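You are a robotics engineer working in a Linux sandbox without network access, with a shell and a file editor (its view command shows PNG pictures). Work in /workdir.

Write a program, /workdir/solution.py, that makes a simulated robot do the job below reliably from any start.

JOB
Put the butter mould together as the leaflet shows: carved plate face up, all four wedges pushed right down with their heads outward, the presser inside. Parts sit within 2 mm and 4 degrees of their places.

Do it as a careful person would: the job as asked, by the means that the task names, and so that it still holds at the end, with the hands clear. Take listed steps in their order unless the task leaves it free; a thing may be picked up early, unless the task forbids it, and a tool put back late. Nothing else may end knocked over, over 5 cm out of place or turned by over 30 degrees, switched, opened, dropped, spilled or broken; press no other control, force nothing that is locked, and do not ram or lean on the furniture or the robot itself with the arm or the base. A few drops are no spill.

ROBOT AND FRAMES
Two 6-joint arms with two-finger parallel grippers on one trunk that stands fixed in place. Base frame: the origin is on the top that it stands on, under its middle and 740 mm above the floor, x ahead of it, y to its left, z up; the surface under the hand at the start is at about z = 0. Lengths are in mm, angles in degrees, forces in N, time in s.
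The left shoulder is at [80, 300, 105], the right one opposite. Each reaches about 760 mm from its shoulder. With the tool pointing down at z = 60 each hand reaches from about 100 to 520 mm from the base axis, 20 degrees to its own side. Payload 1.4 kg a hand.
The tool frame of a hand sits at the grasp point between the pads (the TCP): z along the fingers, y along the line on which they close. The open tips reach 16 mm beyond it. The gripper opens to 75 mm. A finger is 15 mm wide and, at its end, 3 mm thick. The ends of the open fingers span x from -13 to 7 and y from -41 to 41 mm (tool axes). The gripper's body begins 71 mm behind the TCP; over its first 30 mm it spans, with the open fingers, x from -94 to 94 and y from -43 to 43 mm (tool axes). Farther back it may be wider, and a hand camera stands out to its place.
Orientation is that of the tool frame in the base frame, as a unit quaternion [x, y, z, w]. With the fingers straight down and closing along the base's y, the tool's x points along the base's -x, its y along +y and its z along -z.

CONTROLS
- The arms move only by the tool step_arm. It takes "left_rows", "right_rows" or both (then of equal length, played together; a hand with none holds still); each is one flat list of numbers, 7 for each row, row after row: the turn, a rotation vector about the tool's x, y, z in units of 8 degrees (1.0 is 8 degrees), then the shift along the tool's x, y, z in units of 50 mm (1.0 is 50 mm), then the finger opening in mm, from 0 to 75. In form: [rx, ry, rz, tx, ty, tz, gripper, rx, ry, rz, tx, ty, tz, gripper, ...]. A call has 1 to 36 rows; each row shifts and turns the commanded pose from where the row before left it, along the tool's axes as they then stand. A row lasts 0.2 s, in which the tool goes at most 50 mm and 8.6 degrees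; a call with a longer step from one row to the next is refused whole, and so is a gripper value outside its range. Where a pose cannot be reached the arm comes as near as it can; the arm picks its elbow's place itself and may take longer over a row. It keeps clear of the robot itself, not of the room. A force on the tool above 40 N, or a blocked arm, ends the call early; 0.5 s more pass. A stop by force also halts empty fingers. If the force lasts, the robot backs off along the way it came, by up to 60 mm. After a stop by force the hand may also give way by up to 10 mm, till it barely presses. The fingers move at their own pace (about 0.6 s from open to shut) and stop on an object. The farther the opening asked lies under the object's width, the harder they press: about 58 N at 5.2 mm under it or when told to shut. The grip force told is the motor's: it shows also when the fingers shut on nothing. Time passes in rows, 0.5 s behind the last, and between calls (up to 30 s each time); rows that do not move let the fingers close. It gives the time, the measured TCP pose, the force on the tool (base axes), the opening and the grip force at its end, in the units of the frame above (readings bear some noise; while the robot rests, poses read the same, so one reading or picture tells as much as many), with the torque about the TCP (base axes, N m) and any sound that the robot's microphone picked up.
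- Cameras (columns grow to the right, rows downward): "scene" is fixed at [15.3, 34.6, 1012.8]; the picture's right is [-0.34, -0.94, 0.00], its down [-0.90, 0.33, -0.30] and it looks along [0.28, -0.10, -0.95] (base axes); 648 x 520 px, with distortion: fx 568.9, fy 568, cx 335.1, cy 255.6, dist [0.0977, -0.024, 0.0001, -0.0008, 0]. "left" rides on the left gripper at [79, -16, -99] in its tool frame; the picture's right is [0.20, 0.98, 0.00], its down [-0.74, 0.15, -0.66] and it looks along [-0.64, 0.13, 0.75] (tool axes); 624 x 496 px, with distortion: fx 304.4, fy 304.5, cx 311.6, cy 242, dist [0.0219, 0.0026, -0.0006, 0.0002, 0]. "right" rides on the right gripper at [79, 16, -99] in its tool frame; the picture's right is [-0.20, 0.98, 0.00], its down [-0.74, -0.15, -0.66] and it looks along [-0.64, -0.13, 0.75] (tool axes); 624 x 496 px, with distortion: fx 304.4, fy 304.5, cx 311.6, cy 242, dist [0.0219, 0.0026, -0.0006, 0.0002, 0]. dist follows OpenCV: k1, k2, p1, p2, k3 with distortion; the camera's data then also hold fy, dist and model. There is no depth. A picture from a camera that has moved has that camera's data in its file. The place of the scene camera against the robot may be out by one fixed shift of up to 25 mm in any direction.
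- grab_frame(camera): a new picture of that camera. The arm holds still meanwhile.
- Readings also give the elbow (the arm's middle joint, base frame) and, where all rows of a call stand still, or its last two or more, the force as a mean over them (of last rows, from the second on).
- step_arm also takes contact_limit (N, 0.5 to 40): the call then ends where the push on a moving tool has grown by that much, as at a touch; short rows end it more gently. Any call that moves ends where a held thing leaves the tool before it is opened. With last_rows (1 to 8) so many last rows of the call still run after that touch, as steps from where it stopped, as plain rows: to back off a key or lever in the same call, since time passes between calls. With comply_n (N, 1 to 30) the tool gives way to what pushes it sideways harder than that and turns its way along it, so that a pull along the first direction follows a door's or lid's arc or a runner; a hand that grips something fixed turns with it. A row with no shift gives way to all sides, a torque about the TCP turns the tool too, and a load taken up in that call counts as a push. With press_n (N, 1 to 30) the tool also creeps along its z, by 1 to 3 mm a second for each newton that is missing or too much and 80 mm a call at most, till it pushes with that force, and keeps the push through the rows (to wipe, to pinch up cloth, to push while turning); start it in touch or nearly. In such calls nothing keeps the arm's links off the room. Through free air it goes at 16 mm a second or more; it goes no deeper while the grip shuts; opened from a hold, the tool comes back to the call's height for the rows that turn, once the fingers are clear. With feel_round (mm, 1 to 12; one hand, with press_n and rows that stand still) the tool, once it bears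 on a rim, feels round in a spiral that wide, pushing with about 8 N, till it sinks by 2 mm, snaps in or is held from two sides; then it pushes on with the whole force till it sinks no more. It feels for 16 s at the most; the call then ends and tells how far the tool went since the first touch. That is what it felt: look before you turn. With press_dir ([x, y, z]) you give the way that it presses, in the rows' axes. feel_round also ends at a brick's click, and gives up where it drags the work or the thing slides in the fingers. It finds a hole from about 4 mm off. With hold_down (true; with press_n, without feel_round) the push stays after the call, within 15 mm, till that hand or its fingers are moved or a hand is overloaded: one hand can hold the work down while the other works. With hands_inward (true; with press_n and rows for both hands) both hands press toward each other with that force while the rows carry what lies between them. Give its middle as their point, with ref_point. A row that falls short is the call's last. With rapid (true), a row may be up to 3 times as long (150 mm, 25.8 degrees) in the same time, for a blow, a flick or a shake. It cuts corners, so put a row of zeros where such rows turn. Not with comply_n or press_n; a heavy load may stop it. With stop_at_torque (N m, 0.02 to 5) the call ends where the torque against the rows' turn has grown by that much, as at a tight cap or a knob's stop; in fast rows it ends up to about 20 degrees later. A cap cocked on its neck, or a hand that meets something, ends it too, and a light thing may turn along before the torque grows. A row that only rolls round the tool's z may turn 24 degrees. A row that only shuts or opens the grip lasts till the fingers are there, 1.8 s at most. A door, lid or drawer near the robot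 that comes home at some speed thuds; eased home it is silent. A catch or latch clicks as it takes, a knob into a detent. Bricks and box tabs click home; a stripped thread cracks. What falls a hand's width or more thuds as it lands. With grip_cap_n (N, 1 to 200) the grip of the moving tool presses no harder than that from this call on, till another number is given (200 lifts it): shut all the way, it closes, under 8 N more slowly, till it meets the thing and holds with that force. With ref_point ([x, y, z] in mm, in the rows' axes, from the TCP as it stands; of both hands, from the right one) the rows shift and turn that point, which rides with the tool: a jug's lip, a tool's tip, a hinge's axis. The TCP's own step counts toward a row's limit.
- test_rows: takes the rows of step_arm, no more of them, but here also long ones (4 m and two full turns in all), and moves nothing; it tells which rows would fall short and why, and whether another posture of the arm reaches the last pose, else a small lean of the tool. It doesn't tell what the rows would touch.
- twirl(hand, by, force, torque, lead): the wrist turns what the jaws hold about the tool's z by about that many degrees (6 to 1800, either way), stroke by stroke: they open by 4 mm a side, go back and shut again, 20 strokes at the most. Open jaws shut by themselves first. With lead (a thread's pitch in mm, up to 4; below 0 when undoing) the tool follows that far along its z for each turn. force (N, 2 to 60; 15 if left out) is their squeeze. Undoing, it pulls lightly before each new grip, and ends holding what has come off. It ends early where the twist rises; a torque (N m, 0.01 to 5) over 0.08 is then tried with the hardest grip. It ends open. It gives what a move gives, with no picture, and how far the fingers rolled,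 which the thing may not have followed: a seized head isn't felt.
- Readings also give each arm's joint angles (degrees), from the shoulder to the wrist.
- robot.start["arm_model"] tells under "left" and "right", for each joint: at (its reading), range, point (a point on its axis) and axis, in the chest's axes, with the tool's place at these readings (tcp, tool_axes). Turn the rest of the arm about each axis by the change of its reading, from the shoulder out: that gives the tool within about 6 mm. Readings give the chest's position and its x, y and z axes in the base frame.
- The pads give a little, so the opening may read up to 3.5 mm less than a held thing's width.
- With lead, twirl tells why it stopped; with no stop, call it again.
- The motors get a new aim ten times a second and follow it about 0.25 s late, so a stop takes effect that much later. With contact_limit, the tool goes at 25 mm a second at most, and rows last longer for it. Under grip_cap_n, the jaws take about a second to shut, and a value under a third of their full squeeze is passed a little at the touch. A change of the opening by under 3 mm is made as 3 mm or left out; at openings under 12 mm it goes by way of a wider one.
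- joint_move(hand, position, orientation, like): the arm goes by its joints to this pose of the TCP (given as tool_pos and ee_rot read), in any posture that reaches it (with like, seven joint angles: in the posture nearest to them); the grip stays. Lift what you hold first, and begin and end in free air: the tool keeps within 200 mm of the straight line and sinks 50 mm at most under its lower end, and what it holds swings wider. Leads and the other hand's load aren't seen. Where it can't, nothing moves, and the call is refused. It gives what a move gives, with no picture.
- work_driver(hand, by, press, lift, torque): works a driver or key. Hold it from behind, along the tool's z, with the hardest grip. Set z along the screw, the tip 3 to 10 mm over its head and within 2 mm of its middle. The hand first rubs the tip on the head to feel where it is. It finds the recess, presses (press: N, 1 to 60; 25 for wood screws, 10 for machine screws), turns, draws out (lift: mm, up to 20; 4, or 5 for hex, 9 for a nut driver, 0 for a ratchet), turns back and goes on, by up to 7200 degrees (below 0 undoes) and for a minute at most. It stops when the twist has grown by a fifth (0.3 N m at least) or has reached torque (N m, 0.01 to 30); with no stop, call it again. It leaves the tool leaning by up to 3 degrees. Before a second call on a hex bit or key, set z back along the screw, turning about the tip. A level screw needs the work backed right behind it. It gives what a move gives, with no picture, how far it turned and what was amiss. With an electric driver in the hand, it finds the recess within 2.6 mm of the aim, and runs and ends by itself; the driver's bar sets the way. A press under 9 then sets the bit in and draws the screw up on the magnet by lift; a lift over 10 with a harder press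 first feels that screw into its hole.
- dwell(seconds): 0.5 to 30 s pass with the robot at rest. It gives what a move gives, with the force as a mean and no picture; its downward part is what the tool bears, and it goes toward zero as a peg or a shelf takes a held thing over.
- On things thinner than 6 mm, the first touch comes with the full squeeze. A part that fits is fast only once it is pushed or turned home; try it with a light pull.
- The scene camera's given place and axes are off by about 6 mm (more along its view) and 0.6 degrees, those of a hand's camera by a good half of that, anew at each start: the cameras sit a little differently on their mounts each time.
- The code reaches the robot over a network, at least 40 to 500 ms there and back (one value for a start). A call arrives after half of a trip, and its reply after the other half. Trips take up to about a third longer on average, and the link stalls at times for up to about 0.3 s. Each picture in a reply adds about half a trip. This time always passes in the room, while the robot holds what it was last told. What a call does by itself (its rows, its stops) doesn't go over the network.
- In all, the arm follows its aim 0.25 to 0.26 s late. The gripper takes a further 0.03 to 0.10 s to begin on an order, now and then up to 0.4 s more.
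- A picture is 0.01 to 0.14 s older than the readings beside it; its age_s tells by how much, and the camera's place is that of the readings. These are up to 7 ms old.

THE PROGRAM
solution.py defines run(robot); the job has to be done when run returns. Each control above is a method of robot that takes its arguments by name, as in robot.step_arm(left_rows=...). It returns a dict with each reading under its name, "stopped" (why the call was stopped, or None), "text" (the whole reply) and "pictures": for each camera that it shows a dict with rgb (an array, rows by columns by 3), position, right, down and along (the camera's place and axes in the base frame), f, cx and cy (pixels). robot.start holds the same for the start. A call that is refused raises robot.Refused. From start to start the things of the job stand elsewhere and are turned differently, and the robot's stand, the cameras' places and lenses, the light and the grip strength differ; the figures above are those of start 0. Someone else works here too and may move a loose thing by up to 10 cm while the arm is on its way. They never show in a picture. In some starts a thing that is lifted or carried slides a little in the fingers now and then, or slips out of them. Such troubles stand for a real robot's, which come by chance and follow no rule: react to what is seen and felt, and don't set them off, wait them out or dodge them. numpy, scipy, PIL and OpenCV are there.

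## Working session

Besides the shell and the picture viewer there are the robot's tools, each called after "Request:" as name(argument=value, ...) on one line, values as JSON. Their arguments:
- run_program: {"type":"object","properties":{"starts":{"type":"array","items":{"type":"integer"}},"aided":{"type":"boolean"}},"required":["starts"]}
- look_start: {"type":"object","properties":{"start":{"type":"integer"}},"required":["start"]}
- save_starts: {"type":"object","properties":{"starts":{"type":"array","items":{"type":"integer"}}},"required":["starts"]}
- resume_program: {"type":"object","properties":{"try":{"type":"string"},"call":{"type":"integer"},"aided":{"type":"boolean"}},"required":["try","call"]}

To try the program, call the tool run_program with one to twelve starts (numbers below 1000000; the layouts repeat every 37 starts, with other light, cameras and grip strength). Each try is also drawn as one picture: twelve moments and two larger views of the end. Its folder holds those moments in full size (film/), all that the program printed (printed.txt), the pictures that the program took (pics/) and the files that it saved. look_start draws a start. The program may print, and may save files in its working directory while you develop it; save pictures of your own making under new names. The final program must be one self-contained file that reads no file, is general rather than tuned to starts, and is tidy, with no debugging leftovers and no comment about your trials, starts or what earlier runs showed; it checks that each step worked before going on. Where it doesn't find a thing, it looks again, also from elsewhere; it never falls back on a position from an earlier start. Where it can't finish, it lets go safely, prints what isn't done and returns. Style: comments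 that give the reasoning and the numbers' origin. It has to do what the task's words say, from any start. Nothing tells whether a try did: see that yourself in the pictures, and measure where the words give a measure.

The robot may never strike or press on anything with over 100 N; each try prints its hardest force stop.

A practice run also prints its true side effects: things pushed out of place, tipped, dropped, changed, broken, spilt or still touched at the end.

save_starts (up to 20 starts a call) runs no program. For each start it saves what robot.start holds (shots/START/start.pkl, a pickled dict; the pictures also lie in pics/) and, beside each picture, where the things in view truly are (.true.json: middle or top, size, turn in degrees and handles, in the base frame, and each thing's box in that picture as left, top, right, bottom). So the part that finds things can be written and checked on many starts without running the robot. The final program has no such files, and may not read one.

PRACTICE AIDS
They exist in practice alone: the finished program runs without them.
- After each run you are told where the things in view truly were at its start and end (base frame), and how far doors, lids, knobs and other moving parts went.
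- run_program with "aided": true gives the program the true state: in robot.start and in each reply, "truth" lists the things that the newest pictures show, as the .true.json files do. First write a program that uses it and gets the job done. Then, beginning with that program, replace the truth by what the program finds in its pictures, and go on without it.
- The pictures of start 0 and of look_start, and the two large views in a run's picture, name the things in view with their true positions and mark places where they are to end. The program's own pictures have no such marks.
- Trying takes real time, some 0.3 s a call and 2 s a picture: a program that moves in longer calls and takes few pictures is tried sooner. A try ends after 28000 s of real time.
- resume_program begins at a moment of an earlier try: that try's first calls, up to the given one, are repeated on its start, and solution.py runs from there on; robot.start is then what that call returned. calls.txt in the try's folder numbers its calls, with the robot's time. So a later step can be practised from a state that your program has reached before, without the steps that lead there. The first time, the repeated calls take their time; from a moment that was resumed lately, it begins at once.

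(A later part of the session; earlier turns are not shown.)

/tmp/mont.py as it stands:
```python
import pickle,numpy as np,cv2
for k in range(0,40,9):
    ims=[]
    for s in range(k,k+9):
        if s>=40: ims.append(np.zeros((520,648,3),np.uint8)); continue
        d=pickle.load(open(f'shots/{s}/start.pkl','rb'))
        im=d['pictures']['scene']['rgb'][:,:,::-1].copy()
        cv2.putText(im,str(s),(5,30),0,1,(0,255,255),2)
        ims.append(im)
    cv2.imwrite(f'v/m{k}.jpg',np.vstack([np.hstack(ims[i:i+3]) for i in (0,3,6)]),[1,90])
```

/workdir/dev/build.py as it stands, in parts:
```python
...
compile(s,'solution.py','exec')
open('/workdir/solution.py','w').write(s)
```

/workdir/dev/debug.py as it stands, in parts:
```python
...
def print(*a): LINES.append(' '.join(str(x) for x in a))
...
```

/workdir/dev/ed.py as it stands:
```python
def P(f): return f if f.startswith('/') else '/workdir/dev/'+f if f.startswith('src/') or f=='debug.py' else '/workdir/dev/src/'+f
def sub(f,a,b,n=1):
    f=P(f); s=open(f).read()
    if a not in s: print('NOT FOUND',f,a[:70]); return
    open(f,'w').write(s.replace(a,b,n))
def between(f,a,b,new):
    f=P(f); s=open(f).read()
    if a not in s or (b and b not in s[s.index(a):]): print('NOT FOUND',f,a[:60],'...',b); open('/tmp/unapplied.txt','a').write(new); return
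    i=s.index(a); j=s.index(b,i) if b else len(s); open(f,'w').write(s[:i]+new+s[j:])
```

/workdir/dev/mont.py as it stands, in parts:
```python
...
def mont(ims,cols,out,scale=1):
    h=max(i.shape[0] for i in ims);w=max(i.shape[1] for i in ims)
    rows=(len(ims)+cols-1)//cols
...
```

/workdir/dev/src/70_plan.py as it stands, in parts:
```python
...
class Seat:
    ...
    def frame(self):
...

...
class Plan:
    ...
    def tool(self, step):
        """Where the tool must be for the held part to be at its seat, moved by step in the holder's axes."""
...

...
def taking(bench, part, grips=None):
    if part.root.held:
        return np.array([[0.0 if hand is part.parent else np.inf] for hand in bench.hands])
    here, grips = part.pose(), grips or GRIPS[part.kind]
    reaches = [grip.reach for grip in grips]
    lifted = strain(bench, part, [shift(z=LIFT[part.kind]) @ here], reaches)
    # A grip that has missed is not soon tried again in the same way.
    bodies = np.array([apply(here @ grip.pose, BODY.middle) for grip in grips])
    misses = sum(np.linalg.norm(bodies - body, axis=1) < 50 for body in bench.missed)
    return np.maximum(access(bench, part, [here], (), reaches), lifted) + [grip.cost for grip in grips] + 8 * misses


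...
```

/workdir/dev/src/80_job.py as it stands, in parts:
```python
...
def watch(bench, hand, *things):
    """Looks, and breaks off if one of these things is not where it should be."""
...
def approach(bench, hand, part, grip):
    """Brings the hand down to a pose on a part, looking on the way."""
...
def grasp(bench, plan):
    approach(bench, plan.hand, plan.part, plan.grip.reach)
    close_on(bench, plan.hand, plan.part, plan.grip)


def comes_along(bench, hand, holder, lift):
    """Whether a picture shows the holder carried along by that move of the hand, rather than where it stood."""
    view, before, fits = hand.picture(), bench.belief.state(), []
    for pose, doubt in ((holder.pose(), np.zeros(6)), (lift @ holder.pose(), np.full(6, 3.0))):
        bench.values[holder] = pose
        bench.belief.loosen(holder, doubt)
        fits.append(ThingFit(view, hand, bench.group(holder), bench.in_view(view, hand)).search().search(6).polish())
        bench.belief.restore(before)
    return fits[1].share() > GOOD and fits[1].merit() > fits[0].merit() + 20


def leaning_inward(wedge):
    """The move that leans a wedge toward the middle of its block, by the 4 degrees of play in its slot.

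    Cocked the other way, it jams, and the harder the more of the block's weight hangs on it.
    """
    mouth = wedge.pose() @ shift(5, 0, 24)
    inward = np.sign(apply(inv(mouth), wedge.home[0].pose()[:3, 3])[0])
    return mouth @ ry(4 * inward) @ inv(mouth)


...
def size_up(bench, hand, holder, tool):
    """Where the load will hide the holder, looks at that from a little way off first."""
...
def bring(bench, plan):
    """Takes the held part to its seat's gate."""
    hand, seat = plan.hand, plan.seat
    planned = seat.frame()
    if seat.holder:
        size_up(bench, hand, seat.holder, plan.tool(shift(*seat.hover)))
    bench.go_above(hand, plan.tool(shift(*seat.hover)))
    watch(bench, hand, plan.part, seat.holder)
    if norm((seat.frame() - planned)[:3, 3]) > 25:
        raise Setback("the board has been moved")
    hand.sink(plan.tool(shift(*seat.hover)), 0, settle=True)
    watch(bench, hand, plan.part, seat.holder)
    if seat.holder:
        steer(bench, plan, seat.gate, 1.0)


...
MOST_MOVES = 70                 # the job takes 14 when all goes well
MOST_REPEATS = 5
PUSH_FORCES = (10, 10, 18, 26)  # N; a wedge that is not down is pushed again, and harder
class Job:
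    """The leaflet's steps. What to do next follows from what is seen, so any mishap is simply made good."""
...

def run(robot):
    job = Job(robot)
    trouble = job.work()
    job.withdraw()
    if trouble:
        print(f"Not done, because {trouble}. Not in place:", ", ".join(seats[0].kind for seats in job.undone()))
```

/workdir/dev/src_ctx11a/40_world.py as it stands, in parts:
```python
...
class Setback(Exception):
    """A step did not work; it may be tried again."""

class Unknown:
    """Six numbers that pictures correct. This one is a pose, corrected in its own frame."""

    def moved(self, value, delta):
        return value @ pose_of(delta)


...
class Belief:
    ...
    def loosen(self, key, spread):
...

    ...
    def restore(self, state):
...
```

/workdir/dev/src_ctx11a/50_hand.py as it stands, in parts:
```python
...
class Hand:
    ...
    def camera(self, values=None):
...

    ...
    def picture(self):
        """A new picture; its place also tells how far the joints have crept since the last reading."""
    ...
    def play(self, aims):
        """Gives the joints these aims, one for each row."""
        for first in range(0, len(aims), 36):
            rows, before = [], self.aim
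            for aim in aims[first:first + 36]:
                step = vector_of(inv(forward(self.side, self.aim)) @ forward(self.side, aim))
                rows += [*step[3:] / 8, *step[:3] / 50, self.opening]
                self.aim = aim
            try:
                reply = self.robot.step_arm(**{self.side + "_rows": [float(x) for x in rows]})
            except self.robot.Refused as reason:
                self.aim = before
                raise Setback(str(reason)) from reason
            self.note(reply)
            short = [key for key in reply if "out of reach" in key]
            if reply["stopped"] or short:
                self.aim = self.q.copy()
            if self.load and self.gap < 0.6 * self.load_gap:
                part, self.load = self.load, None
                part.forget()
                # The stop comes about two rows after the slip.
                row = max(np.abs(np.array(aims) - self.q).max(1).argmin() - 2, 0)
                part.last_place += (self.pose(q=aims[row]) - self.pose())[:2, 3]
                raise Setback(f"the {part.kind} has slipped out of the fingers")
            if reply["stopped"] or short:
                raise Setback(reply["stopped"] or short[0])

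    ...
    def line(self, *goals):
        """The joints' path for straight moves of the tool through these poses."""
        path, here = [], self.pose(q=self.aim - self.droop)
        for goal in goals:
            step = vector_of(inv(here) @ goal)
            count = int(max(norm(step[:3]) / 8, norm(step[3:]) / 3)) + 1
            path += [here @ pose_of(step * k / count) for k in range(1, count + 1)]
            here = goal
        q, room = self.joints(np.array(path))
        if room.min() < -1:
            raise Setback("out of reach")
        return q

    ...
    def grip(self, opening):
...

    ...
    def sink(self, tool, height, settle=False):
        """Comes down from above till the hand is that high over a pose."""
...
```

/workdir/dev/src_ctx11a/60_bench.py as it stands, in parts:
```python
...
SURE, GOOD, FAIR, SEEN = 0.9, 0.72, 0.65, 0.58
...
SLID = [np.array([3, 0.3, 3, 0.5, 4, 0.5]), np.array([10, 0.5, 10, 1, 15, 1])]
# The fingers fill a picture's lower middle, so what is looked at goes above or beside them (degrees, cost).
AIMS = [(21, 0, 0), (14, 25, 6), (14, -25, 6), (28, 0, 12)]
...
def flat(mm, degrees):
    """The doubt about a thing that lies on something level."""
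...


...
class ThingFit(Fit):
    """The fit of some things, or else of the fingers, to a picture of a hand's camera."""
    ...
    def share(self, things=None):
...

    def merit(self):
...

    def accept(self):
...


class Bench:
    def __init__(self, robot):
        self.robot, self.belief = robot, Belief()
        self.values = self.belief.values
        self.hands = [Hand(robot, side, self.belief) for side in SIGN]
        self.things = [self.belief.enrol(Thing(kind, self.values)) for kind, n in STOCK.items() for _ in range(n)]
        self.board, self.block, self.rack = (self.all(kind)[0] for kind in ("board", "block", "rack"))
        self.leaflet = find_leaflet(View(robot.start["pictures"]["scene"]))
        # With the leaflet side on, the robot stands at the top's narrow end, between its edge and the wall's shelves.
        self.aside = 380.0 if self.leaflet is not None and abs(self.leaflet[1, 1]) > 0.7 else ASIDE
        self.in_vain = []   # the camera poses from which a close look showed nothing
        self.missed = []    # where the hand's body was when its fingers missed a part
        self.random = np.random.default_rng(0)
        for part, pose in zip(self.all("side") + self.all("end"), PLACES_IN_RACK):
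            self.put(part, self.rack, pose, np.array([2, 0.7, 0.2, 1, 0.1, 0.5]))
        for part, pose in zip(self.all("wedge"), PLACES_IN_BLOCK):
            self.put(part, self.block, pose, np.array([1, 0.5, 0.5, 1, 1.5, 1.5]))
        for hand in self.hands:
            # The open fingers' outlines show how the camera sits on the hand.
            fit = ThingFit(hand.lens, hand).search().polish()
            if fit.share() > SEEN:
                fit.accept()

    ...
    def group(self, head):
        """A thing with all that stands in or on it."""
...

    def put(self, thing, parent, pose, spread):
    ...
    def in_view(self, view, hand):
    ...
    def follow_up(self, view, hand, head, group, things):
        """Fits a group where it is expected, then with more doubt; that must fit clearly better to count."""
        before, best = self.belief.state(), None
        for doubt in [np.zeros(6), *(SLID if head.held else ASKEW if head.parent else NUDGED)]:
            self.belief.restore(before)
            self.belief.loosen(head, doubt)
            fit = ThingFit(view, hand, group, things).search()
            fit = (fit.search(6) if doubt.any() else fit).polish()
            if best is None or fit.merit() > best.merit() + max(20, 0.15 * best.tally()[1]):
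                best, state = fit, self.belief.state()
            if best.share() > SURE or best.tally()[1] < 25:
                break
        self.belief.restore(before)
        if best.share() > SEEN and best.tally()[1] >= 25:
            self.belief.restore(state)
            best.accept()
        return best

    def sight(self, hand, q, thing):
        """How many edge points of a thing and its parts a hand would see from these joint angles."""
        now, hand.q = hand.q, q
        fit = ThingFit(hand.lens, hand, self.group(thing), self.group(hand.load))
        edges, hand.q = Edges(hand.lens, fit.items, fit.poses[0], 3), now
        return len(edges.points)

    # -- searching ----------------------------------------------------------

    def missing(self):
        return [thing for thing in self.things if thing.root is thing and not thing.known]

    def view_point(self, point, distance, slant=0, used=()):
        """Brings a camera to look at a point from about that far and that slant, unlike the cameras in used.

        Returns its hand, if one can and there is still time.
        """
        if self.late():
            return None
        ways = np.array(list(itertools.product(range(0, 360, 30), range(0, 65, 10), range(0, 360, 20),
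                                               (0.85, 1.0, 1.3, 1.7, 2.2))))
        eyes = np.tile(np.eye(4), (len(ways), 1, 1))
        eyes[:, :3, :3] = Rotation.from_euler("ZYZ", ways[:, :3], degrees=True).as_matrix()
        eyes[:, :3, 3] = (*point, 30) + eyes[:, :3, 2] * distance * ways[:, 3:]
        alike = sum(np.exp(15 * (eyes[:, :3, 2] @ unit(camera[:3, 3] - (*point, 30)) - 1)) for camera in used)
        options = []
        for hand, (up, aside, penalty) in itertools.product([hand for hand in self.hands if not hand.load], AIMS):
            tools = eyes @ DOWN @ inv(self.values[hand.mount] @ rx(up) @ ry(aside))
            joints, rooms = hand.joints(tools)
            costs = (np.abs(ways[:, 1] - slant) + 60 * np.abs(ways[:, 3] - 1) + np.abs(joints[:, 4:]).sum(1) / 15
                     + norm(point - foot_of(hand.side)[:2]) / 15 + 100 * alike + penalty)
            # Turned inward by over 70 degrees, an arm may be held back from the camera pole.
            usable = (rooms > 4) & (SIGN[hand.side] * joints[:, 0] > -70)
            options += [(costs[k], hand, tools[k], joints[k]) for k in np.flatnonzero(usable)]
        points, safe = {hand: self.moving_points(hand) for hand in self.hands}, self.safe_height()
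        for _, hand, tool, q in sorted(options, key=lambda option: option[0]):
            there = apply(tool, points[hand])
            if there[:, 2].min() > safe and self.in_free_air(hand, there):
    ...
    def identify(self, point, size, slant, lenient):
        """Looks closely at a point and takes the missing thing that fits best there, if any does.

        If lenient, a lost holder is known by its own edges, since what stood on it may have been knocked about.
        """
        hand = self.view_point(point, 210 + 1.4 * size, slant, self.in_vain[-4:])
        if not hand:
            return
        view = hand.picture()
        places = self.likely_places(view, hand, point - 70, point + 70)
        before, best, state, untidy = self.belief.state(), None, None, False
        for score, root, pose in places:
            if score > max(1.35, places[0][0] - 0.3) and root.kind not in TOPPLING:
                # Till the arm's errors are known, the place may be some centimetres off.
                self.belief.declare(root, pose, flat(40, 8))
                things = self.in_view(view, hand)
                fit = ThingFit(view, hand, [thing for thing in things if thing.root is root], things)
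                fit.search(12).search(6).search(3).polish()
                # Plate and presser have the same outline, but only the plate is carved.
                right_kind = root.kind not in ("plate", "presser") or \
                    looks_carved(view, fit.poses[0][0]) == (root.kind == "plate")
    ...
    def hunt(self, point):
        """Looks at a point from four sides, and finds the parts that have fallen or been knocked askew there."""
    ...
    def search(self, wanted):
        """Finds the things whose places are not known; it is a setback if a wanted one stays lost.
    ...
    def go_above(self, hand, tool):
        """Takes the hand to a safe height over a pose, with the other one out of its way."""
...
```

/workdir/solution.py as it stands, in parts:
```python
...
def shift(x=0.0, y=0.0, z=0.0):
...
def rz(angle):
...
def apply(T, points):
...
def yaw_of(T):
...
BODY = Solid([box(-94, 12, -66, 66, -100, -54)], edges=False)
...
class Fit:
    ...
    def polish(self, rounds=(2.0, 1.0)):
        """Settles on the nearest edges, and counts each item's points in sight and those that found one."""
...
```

```bash
cd /workdir; cp solution.py dev/solution_040.py; cat > /tmp/e1.py <<'EOF'
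import sys; sys.path.insert(0,'/workdir/dev')
from ed import *
sub('40_world.py','''class Unknown:
''','''class OutOfReach(Setback):
    """The arm can't take a pose, or the robot holds it back from itself."""


class Unknown:
''')
sub('50_hand.py','''            if reply["stopped"] or short:
                raise Setback(reply["stopped"] or short[0])''','''            if reply["stopped"] or short:
                raise Setback(reply["stopped"]) if reply["stopped"] else OutOfReach(short[0])''')
sub('50_hand.py','raise Setback("out of reach")','raise OutOfReach("a pose is out of reach")',5)
sub('60_bench.py','raise Setback("out of reach")','raise OutOfReach("a pose is out of reach")',5)
sub('60_bench.py','# where the hand\'s body was when its fingers missed a part','# where the hand\'s body was, or was to be, for each grip that failed')
sub('60_bench.py','''    def view_point(self, point, distance, slant=0, used=()):
        """Brings a camera to look at a point from about that far and that slant, unlike the cameras in used.

        Returns its hand, if one can and there is still time.
''','''    def view_point(self, point, distance, slant=0, used=(), across=(0, 0, 0)):
        """Brings a camera to look at a point from about that far and that slant, unlike the cameras in used.

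        It looks across the given direction if it can. Returns its hand, if one can and there is still time.
''')
sub('60_bench.py','''        options = []
        for hand, (up, aside''','''        alike += np.abs(eyes[:, :3, 2] @ across)
        options = []
        for hand, (up, aside''')
sub('60_bench.py','''            best.accept()
            if untidy:
                self.hunt(best.things[0].root.pose()[:2, 3])
        else:
            self.in_vain.append(hand.camera())
''','''            best.accept()
            root = best.things[0].root
            if root is self.block and len(self.group(root)) > 1:
                self.check_way_round(root)
            if untidy:
                self.hunt(root.pose()[:2, 3])
        else:
            self.in_vain.append(hand.camera())

    def suppose(self, view, hand, holder, pose, doubt):
        """The fit of a holder and its parts if it stood at about that pose, and the belief that it starts from."""
        before, self.values[holder] = self.belief.state(), pose
        self.belief.loosen(holder, doubt)
        fit = ThingFit(view, hand, self.group(holder), self.in_view(view, hand)).search().search(6).polish()
        state = self.belief.state()
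        self.belief.restore(before)
        return fit, state

    def check_way_round(self, block):
        """Turned by half, the block looks much the same; only from its long sides do the wedges' heads tell."""
        cameras, lead = [], 0
        while len(cameras) < 2 or lead < CLEAR_LEAD and len(cameras) < 5:
            pose = block.pose()
            hand = self.view_point(pose[:2, 3], 240, 50, cameras, pose[:3, 0])
            if not hand:
                return
            view = hand.picture()
            cameras.append(hand.camera())
            # The wedges may have been fitted to the wrong way round.
            for wedge in self.group(block):
                if wedge is not block:
                    self.put(wedge, *wedge.home, IN_BLOCK)
            # The row of heads lies 3 mm off the block's middle.
            ways = [self.suppose(view, hand, block, way, flat(4, 1.5)) for way in (pose, pose @ shift(3) @ rz(180))]
            if max(fit.share() for fit, _ in ways) > SEEN:
                lead += ways[0][0].merit() - ways[1][0].merit()
                (fit, state), lead = ways[int(lead < 0)], abs(lead)
                self.belief.restore(state)
                if fit.share() > SEEN:
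                    fit.accept()
''')
sub('60_bench.py','''self.put(part, self.block, pose, np.array([1, 0.5, 0.5, 1, 1.5, 1.5]))''','''self.put(part, self.block, pose, IN_BLOCK)''')
sub('60_bench.py','''# The fingers fill a picture''','''IN_BLOCK = np.array([1, 0.5, 0.5, 1, 1.5, 1.5])  # a wedge's play in its slot
CLEAR_LEAD = 150  # in merit; the edges that tell the block's way round are worth about 100 in a picture
# The fingers fill a picture''')
between('80_job.py','''    view, before, fits = hand.picture(), bench.belief.state(), []''','''

def leaning_inward''','''    view = hand.picture()
    stays, _ = bench.suppose(view, hand, holder, holder.pose(), np.zeros(6))
    comes, _ = bench.suppose(view, hand, holder, lift @ holder.pose(), np.full(6, 3.0))
    return comes.share() > GOOD and comes.merit() > stays.merit() + 20
''')
sub('80_job.py','''    approach(bench, plan.hand, plan.part, plan.grip.reach)
    close_on''','''    body = apply(plan.part.pose() @ plan.grip.pose, BODY.middle)
    try:
        approach(bench, plan.hand, plan.part, plan.grip.reach)
    except OutOfReach:
        bench.missed.append(body)
        raise
    close_on''')
sub('70_plan.py','# A grip that has missed is not soon','# A grip that has failed is not soon')
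sub('80_job.py','''    planned = seat.frame()
    if seat.holder:
        size_up(bench, hand, seat.holder, plan.tool(shift(*seat.hover)))
    bench.go_above(hand, plan.tool(shift(*seat.hover)))
    watch(bench, hand, plan.part, seat.holder)
''','''    # On the table, a part can be laid down even if it sits otherwise in the fingers than was thought.
    planned, needed = seat.frame(), (plan.part, seat.holder) if seat.holder else ()
    if seat.holder:
        size_up(bench, hand, seat.holder, plan.tool(shift(*seat.hover)))
    bench.go_above(hand, plan.tool(shift(*seat.hover)))
    watch(bench, hand, *needed)
''')
sub('80_job.py','''    hand.sink(plan.tool(shift(*seat.hover)), 0, settle=True)
    watch(bench, hand, plan.part, seat.holder)
''','''    hand.sink(plan.tool(shift(*seat.hover)), 0, settle=True)
    watch(bench, hand, *needed)
''')
sub('80_job.py','MOST_REPEATS = 5','MOST_REPEATS = 7')
EOF
python3 /tmp/e1.py; awk 'length>120' dev/src/*.py; python3 dev/build.py; cp solution.py dev/solution_041.py
python3 - <<'EOF'
s=open('/workdir/solution.py').read()
s=s.replace("            if max(fit.share() for fit, _ in ways) > SEEN:\n","            print('way',round(yaw_of(pose)),pose[:2,3].round(),[(int(f.merit()),round(f.share(),2)) for f,_ in ways], (hand.camera()[:3,3]-pose[:3,3]).round())\n            if max(fit.share() for fit, _ in ways) > SEEN:\n")
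s=s[:s.index("def run(robot):")]+'''def run(robot):
    job = Job(robot)
    job.bench.search(job.bench.things)
    print('final', round(yaw_of(job.bench.block.pose())), job.bench.block.pose()[:2,3].round())
'''
open('/workdir/solution.py','w').write(s)
EOF
python3 -c "import solution"
```

```text
(no output)
```

Request:
run_program(starts=[2043,3025,3001])

```text
start 2043: the program ran to its end; ended at 174 s after 43 calls; force stops 0; side effects: none; picture: runs/041_start2043/film.png
truly, at the start (base frame, mm): mould board middle [415.0, 50.0, 12.0], turned -114.0 degrees; carved plate middle [215.0, -141.0, 6.0], turned -65.0 degrees; mould side middle [369.0, 402.0, 43.0], turned -121.0 degrees; arched mould end middle [458.0, 349.0, 46.0], turned -31.0 degrees; wedge middle [413.0, -172.0, 43.0], turned -71.0 degrees; wedge middle [425.0, -208.0, 43.0], turned -71.0 degrees; mould side middle [413.0, 376.0, 43.0], turned -121.0 degrees; arched mould end middle [503.0, 323.0, 46.0], turned -31.0 degrees; wedge middle [437.0, -244.0, 43.0], turned -71.0 degrees; wedge middle [449.0, -280.0, 43.0], turned -71.0 degrees; butter presser middle [325.0, -423.0, 42.0], turned -121.0 degrees; wedge block middle [430.0, -223.0, 15.0], turned -71.0 degrees; drying rack middle [436.0, 363.0, 10.0], turned -31.0 degrees; butter mould leaflet middle [668.0, -14.0, 133.0], turned -88.0 degrees
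truly, at the end (base frame, mm): mould board middle [415.0, 50.0, 12.0], turned -114.0 degrees; carved plate middle [215.0, -141.0, 6.0], turned -65.0 degrees; mould side middle [369.0, 402.0, 43.0], turned -121.0 degrees; arched mould end middle [458.0, 349.0, 46.0], turned -31.0 degrees; wedge middle [413.0, -172.0, 43.0], turned -71.0 degrees; wedge middle [425.0, -208.0, 43.0], turned -71.0 degrees; mould side middle [413.0, 376.0, 43.0], turned -121.0 degrees; arched mould end middle [503.0, 323.0, 46.0], turned -31.0 degrees; wedge middle [437.0, -244.0, 43.0], turned -71.0 degrees; wedge middle [449.0, -280.0, 43.0], turned -71.0 degrees; butter presser middle [325.0, -423.0, 42.0], turned -121.0 degrees; wedge block middle [430.0, -223.0, 15.0], turned -71.0 degrees; drying rack middle [436.0, 363.0, 10.0], turned -31.0 degrees
way -72 [ 444. -222.] [(425, np.float64(0.93)), (190, np.float64(0.69))] [-158.  -92.  184.]
way -72 [ 445. -224.] [(283, np.float64(0.87)), (171, np.float64(0.71))] [-37. -19. 267.]
final -70 [ 443. -216.]

start 3025: the program ran to its end; ended at 110 s after 27 calls; force stops 0; side effects: none; picture: runs/041_start3025/film.png
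truly, at the start (base frame, mm): mould board middle [379.0, 124.0, 12.0], turned -164.0 degrees; carved plate middle [187.0, -74.0, 6.0], turned 157.0 degrees; mould side middle [243.0, 347.0, 43.0], turned -85.0 degrees; arched mould end middle [346.0, 357.0, 46.0], turned 5.0 degrees; wedge middle [480.0, -38.0, 43.0], turned -116.0 degrees; wedge middle [464.0, -72.0, 43.0], turned -116.0 degrees; mould side middle [294.0, 352.0, 43.0], turned -85.0 degrees; arched mould end middle [398.0, 361.0, 46.0], turned 5.0 degrees; wedge middle [447.0, -106.0, 43.0], turned -116.0 degrees; wedge middle [430.0, -140.0, 43.0], turned -116.0 degrees; butter presser middle [325.0, -316.0, 42.0], turned -65.0 degrees; drying rack middle [320.0, 354.0, 10.0], turned 5.0 degrees; wedge block middle [457.0, -86.0, 15.0], turned -116.0 degrees; butter mould leaflet middle [667.0, 165.0, 133.0], turned -90.0 degrees
truly, at the end (base frame, mm): mould board middle [379.0, 124.0, 12.0], turned -164.0 degrees; carved plate middle [187.0, -74.0, 6.0], turned 157.0 degrees; mould side middle [243.0, 347.0, 43.0], turned -85.0 degrees; arched mould end middle [346.0, 357.0, 46.0], turned 5.0 degrees; wedge middle [480.0, -38.0, 43.0], turned -116.0 degrees; wedge middle [464.0, -72.0, 43.0], turned -116.0 degrees; mould side middle [294.0, 352.0, 43.0], turned -85.0 degrees; arched mould end middle [398.0, 361.0, 46.0], turned 5.0 degrees; wedge middle [447.0, -106.0, 43.0], turned -116.0 degrees; wedge middle [430.0, -140.0, 43.0], turned -116.0 degrees; butter presser middle [325.0, -316.0, 42.0], turned -65.0 degrees; drying rack middle [320.0, 354.0, 10.0], turned 5.0 degrees; wedge block middle [457.0, -86.0, 15.0], turned -116.0 degrees
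way -116 [459. -86.] [(394, np.float64(0.89)), (156, np.float64(0.66))] [-160.   92.  185.]
way -116 [457. -85.] [(297, np.float64(0.93)), (182, np.float64(0.75))] [-37.  22. 267.]
final -116 [457. -82.]

start 3001: the program ran to its end; ended at 93 s after 25 calls; force stops 0; side effects: none; picture: runs/041_start3001/film.png
truly, at the start (base frame, mm): mould board middle [309.0, -60.0, 12.0], turned -29.0 degrees; carved plate middle [362.0, -331.0, 6.0], turned -110.0 degrees; mould side middle [289.0, 263.0, 43.0], turned -93.0 degrees; arched mould end middle [393.0, 256.0, 46.0], turned -3.0 degrees; wedge middle [457.0, -273.0, 43.0], turned -76.0 degrees; wedge middle [466.0, -310.0, 43.0], turned -76.0 degrees; mould side middle [341.0, 260.0, 43.0], turned -93.0 degrees; arched mould end middle [444.0, 253.0, 46.0], turned -3.0 degrees; wedge middle [475.0, -347.0, 43.0], turned -76.0 degrees; wedge middle [484.0, -384.0, 43.0], turned -76.0 degrees; butter presser middle [332.0, -494.0, 42.0], turned 171.0 degrees; drying rack middle [367.0, 258.0, 10.0], turned -3.0 degrees; wedge block middle [470.0, -325.0, 15.0], turned -76.0 degrees; butter mould leaflet middle [643.0, -90.0, 133.0], turned -91.0 degrees
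truly, at the end (base frame, mm): mould board middle [309.0, -60.0, 12.0], turned -29.0 degrees; carved plate middle [362.0, -331.0, 6.0], turned -110.0 degrees; mould side middle [289.0, 263.0, 43.0], turned -93.0 degrees; arched mould end middle [393.0, 256.0, 46.0], turned -3.0 degrees; wedge middle [457.0, -273.0, 43.0], turned -76.0 degrees; wedge middle [466.0, -310.0, 43.0], turned -76.0 degrees; mould side middle [341.0, 260.0, 43.0], turned -93.0 degrees; arched mould end middle [444.0, 253.0, 46.0], turned -3.0 degrees; wedge middle [475.0, -347.0, 43.0], turned -76.0 degrees; wedge middle [484.0, -384.0, 43.0], turned -76.0 degrees; butter presser middle [332.0, -494.0, 42.0], turned 171.0 degrees; wedge block middle [470.0, -325.0, 15.0], turned -76.0 degrees; drying rack middle [367.0, 258.0, 10.0], turned -3.0 degrees
way -75 [ 463. -327.] [(391, np.float64(0.9)), (136, np.float64(0.64))] [-184.   -2.  185.]
way -76 [ 467. -328.] [(149, np.float64(0.7)), (22, np.float64(0.53))] [-37. -20. 265.]
final -76 [ 465. -328.]
```

```bash
cd /workdir; cp dev/solution_041.py solution.py; ls runs/040_start3025 runs/040_start3025/pics | head -30; cat runs/040_start3025/printed.txt; wc -l runs/040_start3025/calls.txt runs/040_start2043/calls.txt; head -30 runs/040_start3025/calls.txt | cut -c1-160; cat dev/mont.py | head -30
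```

```text
runs/040_start3025:
calls.txt
film
film.png
pics
printed.txt
solution.py

runs/040_start3025/pics:
000_left.json
000_left.png
000_right.json
000_right.png
000_scene.json
000_scene.png
004_scene.json
004_scene.png
007_right.json
007_right.png
011_left.json
011_left.png
016_right.json
016_right.png
019_right.json
019_right.png
024_left.json
024_left.png
027_left.json
027_left.png
032_right.json
Not done, because the wedge is not where it was. Not in place: wedge, presser
  304 runs/040_start3025/calls.txt
  644 runs/040_start2043/calls.txt
  948 total
1 4.8 s step_arm
2 7.8 s step_arm
3 8.1 s grab_frame
4 16.5 s step_arm
5 16.8 s grab_frame
6 21.8 s step_arm
7 26.0 s step_arm
8 26.3 s grab_frame
9 32.8 s step_arm
10 38.0 s step_arm
11 38.3 s grab_frame
12 49.8 s step_arm
13 50.0 s grab_frame
14 57.2 s step_arm
15 63.2 s step_arm
16 63.5 s grab_frame
17 73.4 s step_arm
18 73.7 s grab_frame
19 80.7 s step_arm
20 86.7 s step_arm
21 87.0 s grab_frame
22 92.7 s step_arm
23 92.9 s grab_frame
24 97.6 s step_arm
25 103.6 s step_arm
26 103.9 s grab_frame
27 106.7 s step_arm
28 107.0 s grab_frame
29 110.3 s step_arm
30 110.6 s grab_frame
import sys,pickle,numpy as np,cv2
def mont(ims,cols,out,scale=1):
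    h=max(i.shape[0] for i in ims);w=max(i.shape[1] for i in ims)
    rows=(len(ims)+cols-1)//cols
    M=np.zeros((rows*h,cols*w,3),np.uint8)
    for k,i in enumerate(ims): M[k//cols*h:k//cols*h+i.shape[0],k%cols*w:k%cols*w+i.shape[1]]=i
    if scale!=1: M=cv2.resize(M,None,fx=scale,fy=scale,interpolation=cv2.INTER_CUBIC if scale>1 else cv2.INTER_AREA)
    cv2.imwrite(out,M,[1,92])
if __name__=='__main__':
    log=pickle.load(open(sys.argv[1]+'/log.pkl','rb'))['log']
    idx=eval(sys.argv[2]);ims=[]
    for i in idx:
        im=log[i]['pic']['rgb'][::-1,::-1,::-1].copy();cv2.putText(im,f"{i} {log[i]['tag']}",(5,20),0,.7,(0,255,255),2);ims.append(im)
    mont(ims,int(sys.argv[3]),'v/m.jpg',float(sys.argv[4]) if len(sys.argv)>4 else 1)
```

View /workdir/runs/040_start3025/film.png

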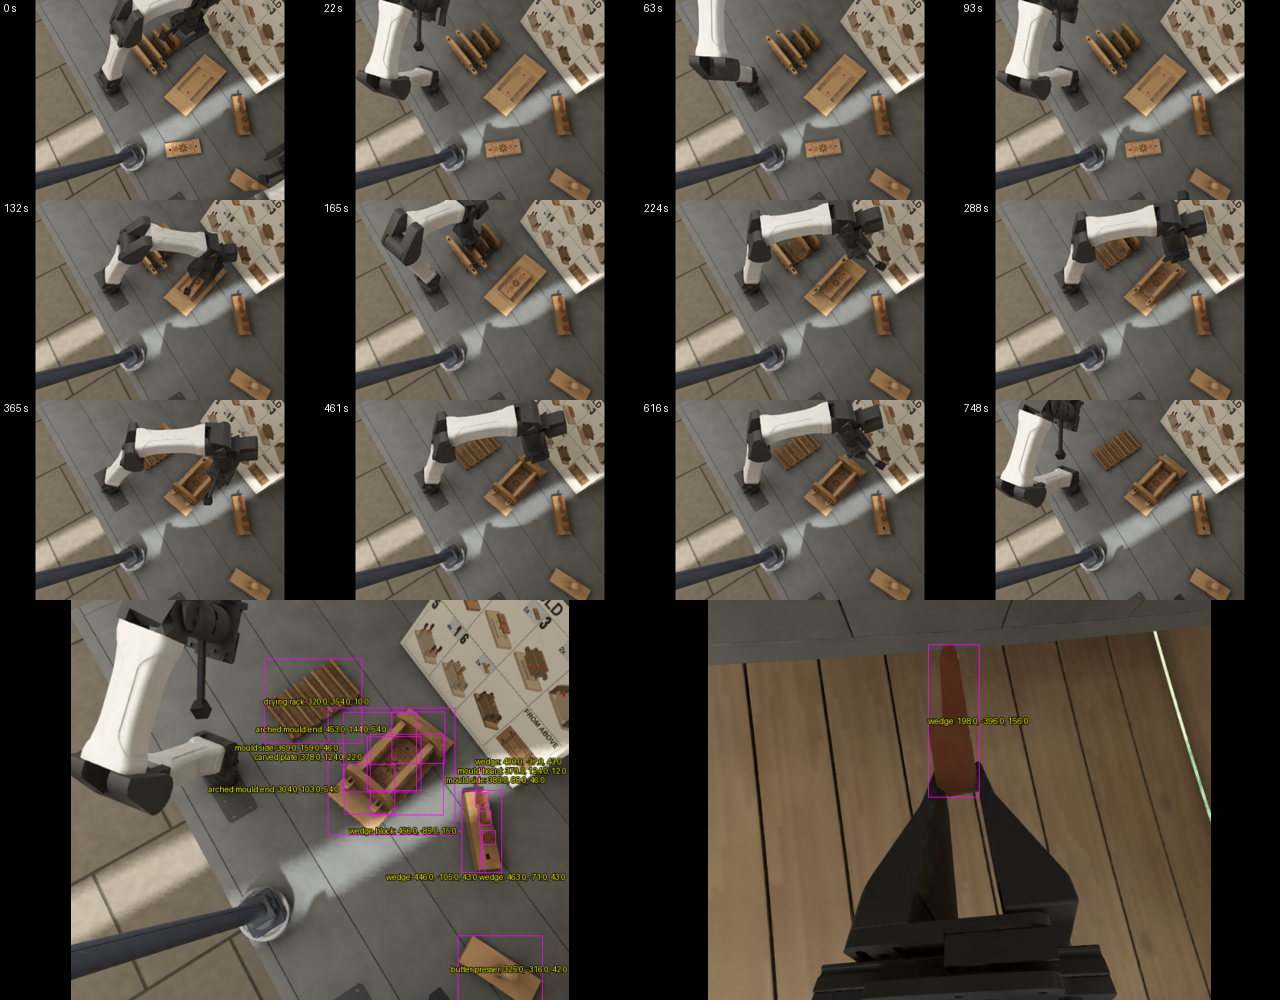

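View /workdir/runs/040_start2043/film.png

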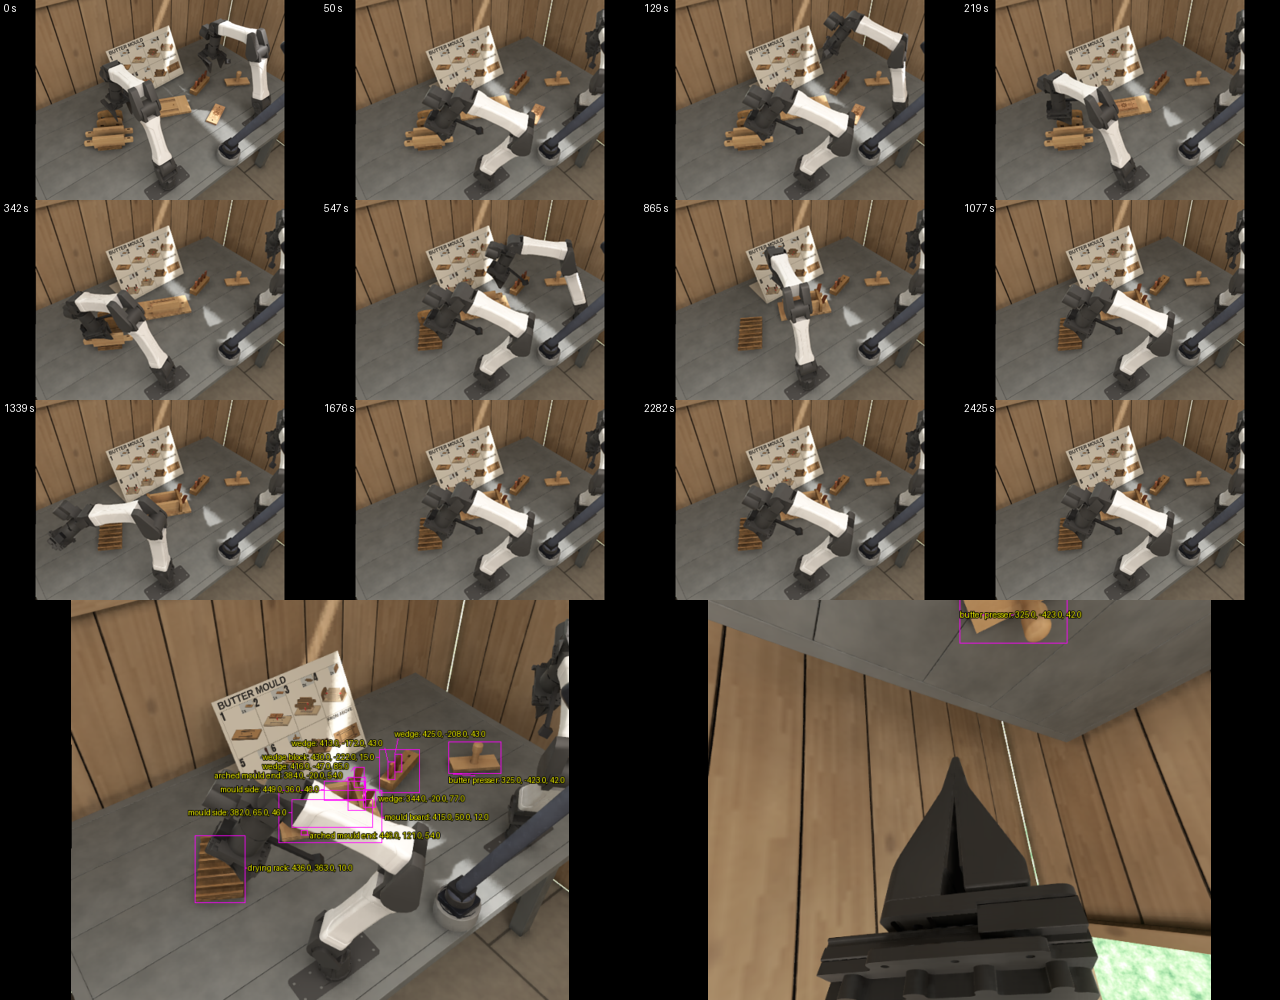

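```bash
cd /workdir; for s in 3025 2043; do paste runs/040_start$s/calls.txt runs/041_start$s/calls.txt | head -46 | tr '\n' '|' | sed 's/step_arm/S/g; s/grab_frame/G/g; s/ s / /g'; echo; echo; done; ls -d runs/*2043; grep -n -i "block" runs/039_start2043/printed.txt | head -20 | cut -c1-220;  grep -n -i "block" runs/036_start2043/printed.txt | head -12 | cut -c1-220
```

```text
1 4.8 S	1 5.4 S|2 7.8 S	2 8.4 S|3 8.1 G	3 8.7 G|4 16.5 S	4 17.7 S|5 16.8 G	5 18.0 G|6 21.8 S	6 23.6 S|7 26.0 S	7 27.8 S|8 26.3 G	8 28.1 G|9 32.8 S	9 35.2 S|10 38.0 S	10 40.4 S|11 38.3 G	11 40.7 G|12 49.8 S	12 52.5 S|13 50.0 G	13 52.8 G|14 57.2 S	14 61.8 S|15 63.2 S	15 62.1 G|16 63.5 G	16 67.7 S|17 73.4 S	17 68.0 G|18 73.7 G	18 72.1 S|19 80.7 S	19 78.1 S|20 86.7 S	20 78.4 G|21 87.0 G	21 88.9 S|22 92.7 S	22 89.2 G|23 92.9 G	23 96.9 S|24 97.6 S	24 102.9 S|25 103.6 S	25 103.2 G|26 103.9 G	26 108.9 S|27 106.7 S	27 109.2 G|28 107.0 G	|29 110.3 S	|30 110.6 G	|31 112.3 S	|32 114.0 S	|33 115.6 S	|34 115.9 G	|35 122.7 S	|36 123.0 G	|37 127.4 S	|38 127.7 G	|39 132.3 S	|40 132.6 G	|41 135.6 S	|42 135.9 G	|43 137.6 S	|44 139.0 S	|45 140.4 S	|46 141.4 S	|

1 4.8 S	1 5.7 S|2 8.0 S	2 9.0 S|3 8.5 G	3 9.7 G|4 17.1 S	4 18.5 S|5 17.6 G	5 19.0 G|6 24.3 S	6 27.1 S|7 24.8 G	7 27.6 G|8 29.7 S	8 32.5 S|9 34.6 S	9 37.3 S|10 35.0 G	10 37.7 G|11 43.0 S	11 46.3 S|12 43.5 G	12 46.8 G|13 50.1 S	13 54.0 S|14 56.4 S	14 60.2 S|15 56.8 G	15 60.7 G|16 64.8 S	16 69.2 S|17 65.3 G	17 69.7 G|18 71.4 S	18 76.6 S|19 76.2 S	19 81.5 S|20 76.8 G	20 82.1 G|21 82.9 S	21 89.7 S|22 83.5 G	22 90.1 G|23 88.4 S	23 96.3 S|24 93.8 S	24 101.7 S|25 94.3 G	25 102.2 G|26 99.7 S	26 109.2 S|27 106.7 S	27 109.8 G|28 107.1 G	28 118.3 S|29 113.5 S	29 118.8 G|30 120.5 S	30 126.3 S|31 121.1 G	31 126.8 G|32 129.1 S	32 131.1 S|33 129.6 G	33 138.3 S|34 135.1 S	34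 138.7 G|35 135.6 G	35 145.1 S|36 141.4 S	36 152.0 S|37 141.9 G	37 152.5 G|38 147.2 S	38 160.8 S|39 154.3 S	39 161.3 G|40 154.8 G	40 166.9 S|41 157.8 S	41 167.3 G|42 158.3 G	42 173.3 S|43 161.9 S	43 173.7 G|44 162.3 G	|45 164.2 S	|46 166.1 S	|

runs/036_start2043
runs/037_start2043
runs/038_start2043
runs/039_start2043
runs/040_start2043
runs/041_start2043
1:TBACK c1630 t5377 the block is nowhere to be seen / Not done, because the block is nowhere to be seen. Not in pl / END c1633 t5384 real 3834
```

```bash
cd /workdir; python3 - <<'EOF'
import cv2,glob,sys,numpy as np
sys.path.insert(0,'dev')
from mont import mont
fs=[f for f in sorted(glob.glob('runs/040_start3025/pics/*.png')) if not f.split('/')[-1].startswith('000')]
print(len(fs))
ims=[]
for f in fs[:110]:
    n=int(f.split('/')[-1][:3])
    im=cv2.imread(f); im=cv2.resize(im,(208,165)); cv2.putText(im,f.split('/')[-1][:5],(3,16),0,.55,(0,255,255),2); ims.append(im)
mont(ims,10,'v/m.jpg')
EOF
```

```text
107
```

View /workdir/v/m.jpg

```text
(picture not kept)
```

```bash
cd /workdir; python3 - <<'EOF'
import sys; sys.path.insert(0,'dev')
from ed import *
sub('60_bench.py',"are worth about 100 in a picture","are worth 100 to 250 in a picture")
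EOF
awk 'length>120' dev/src/*.py; python3 dev/build.py; python3 -c "import solution"; tail -8 solution.py; cp solution.py dev/solution_042.py; cp -r dev/src dev/src_ctx12a
```

```text
def run(robot):
    job = Job(robot)
    trouble = job.work()
    job.withdraw()
    if trouble:
        print(f"Not done, because {trouble}. Not in place:", ", ".join(seats[0].kind for seats in job.undone()))
```

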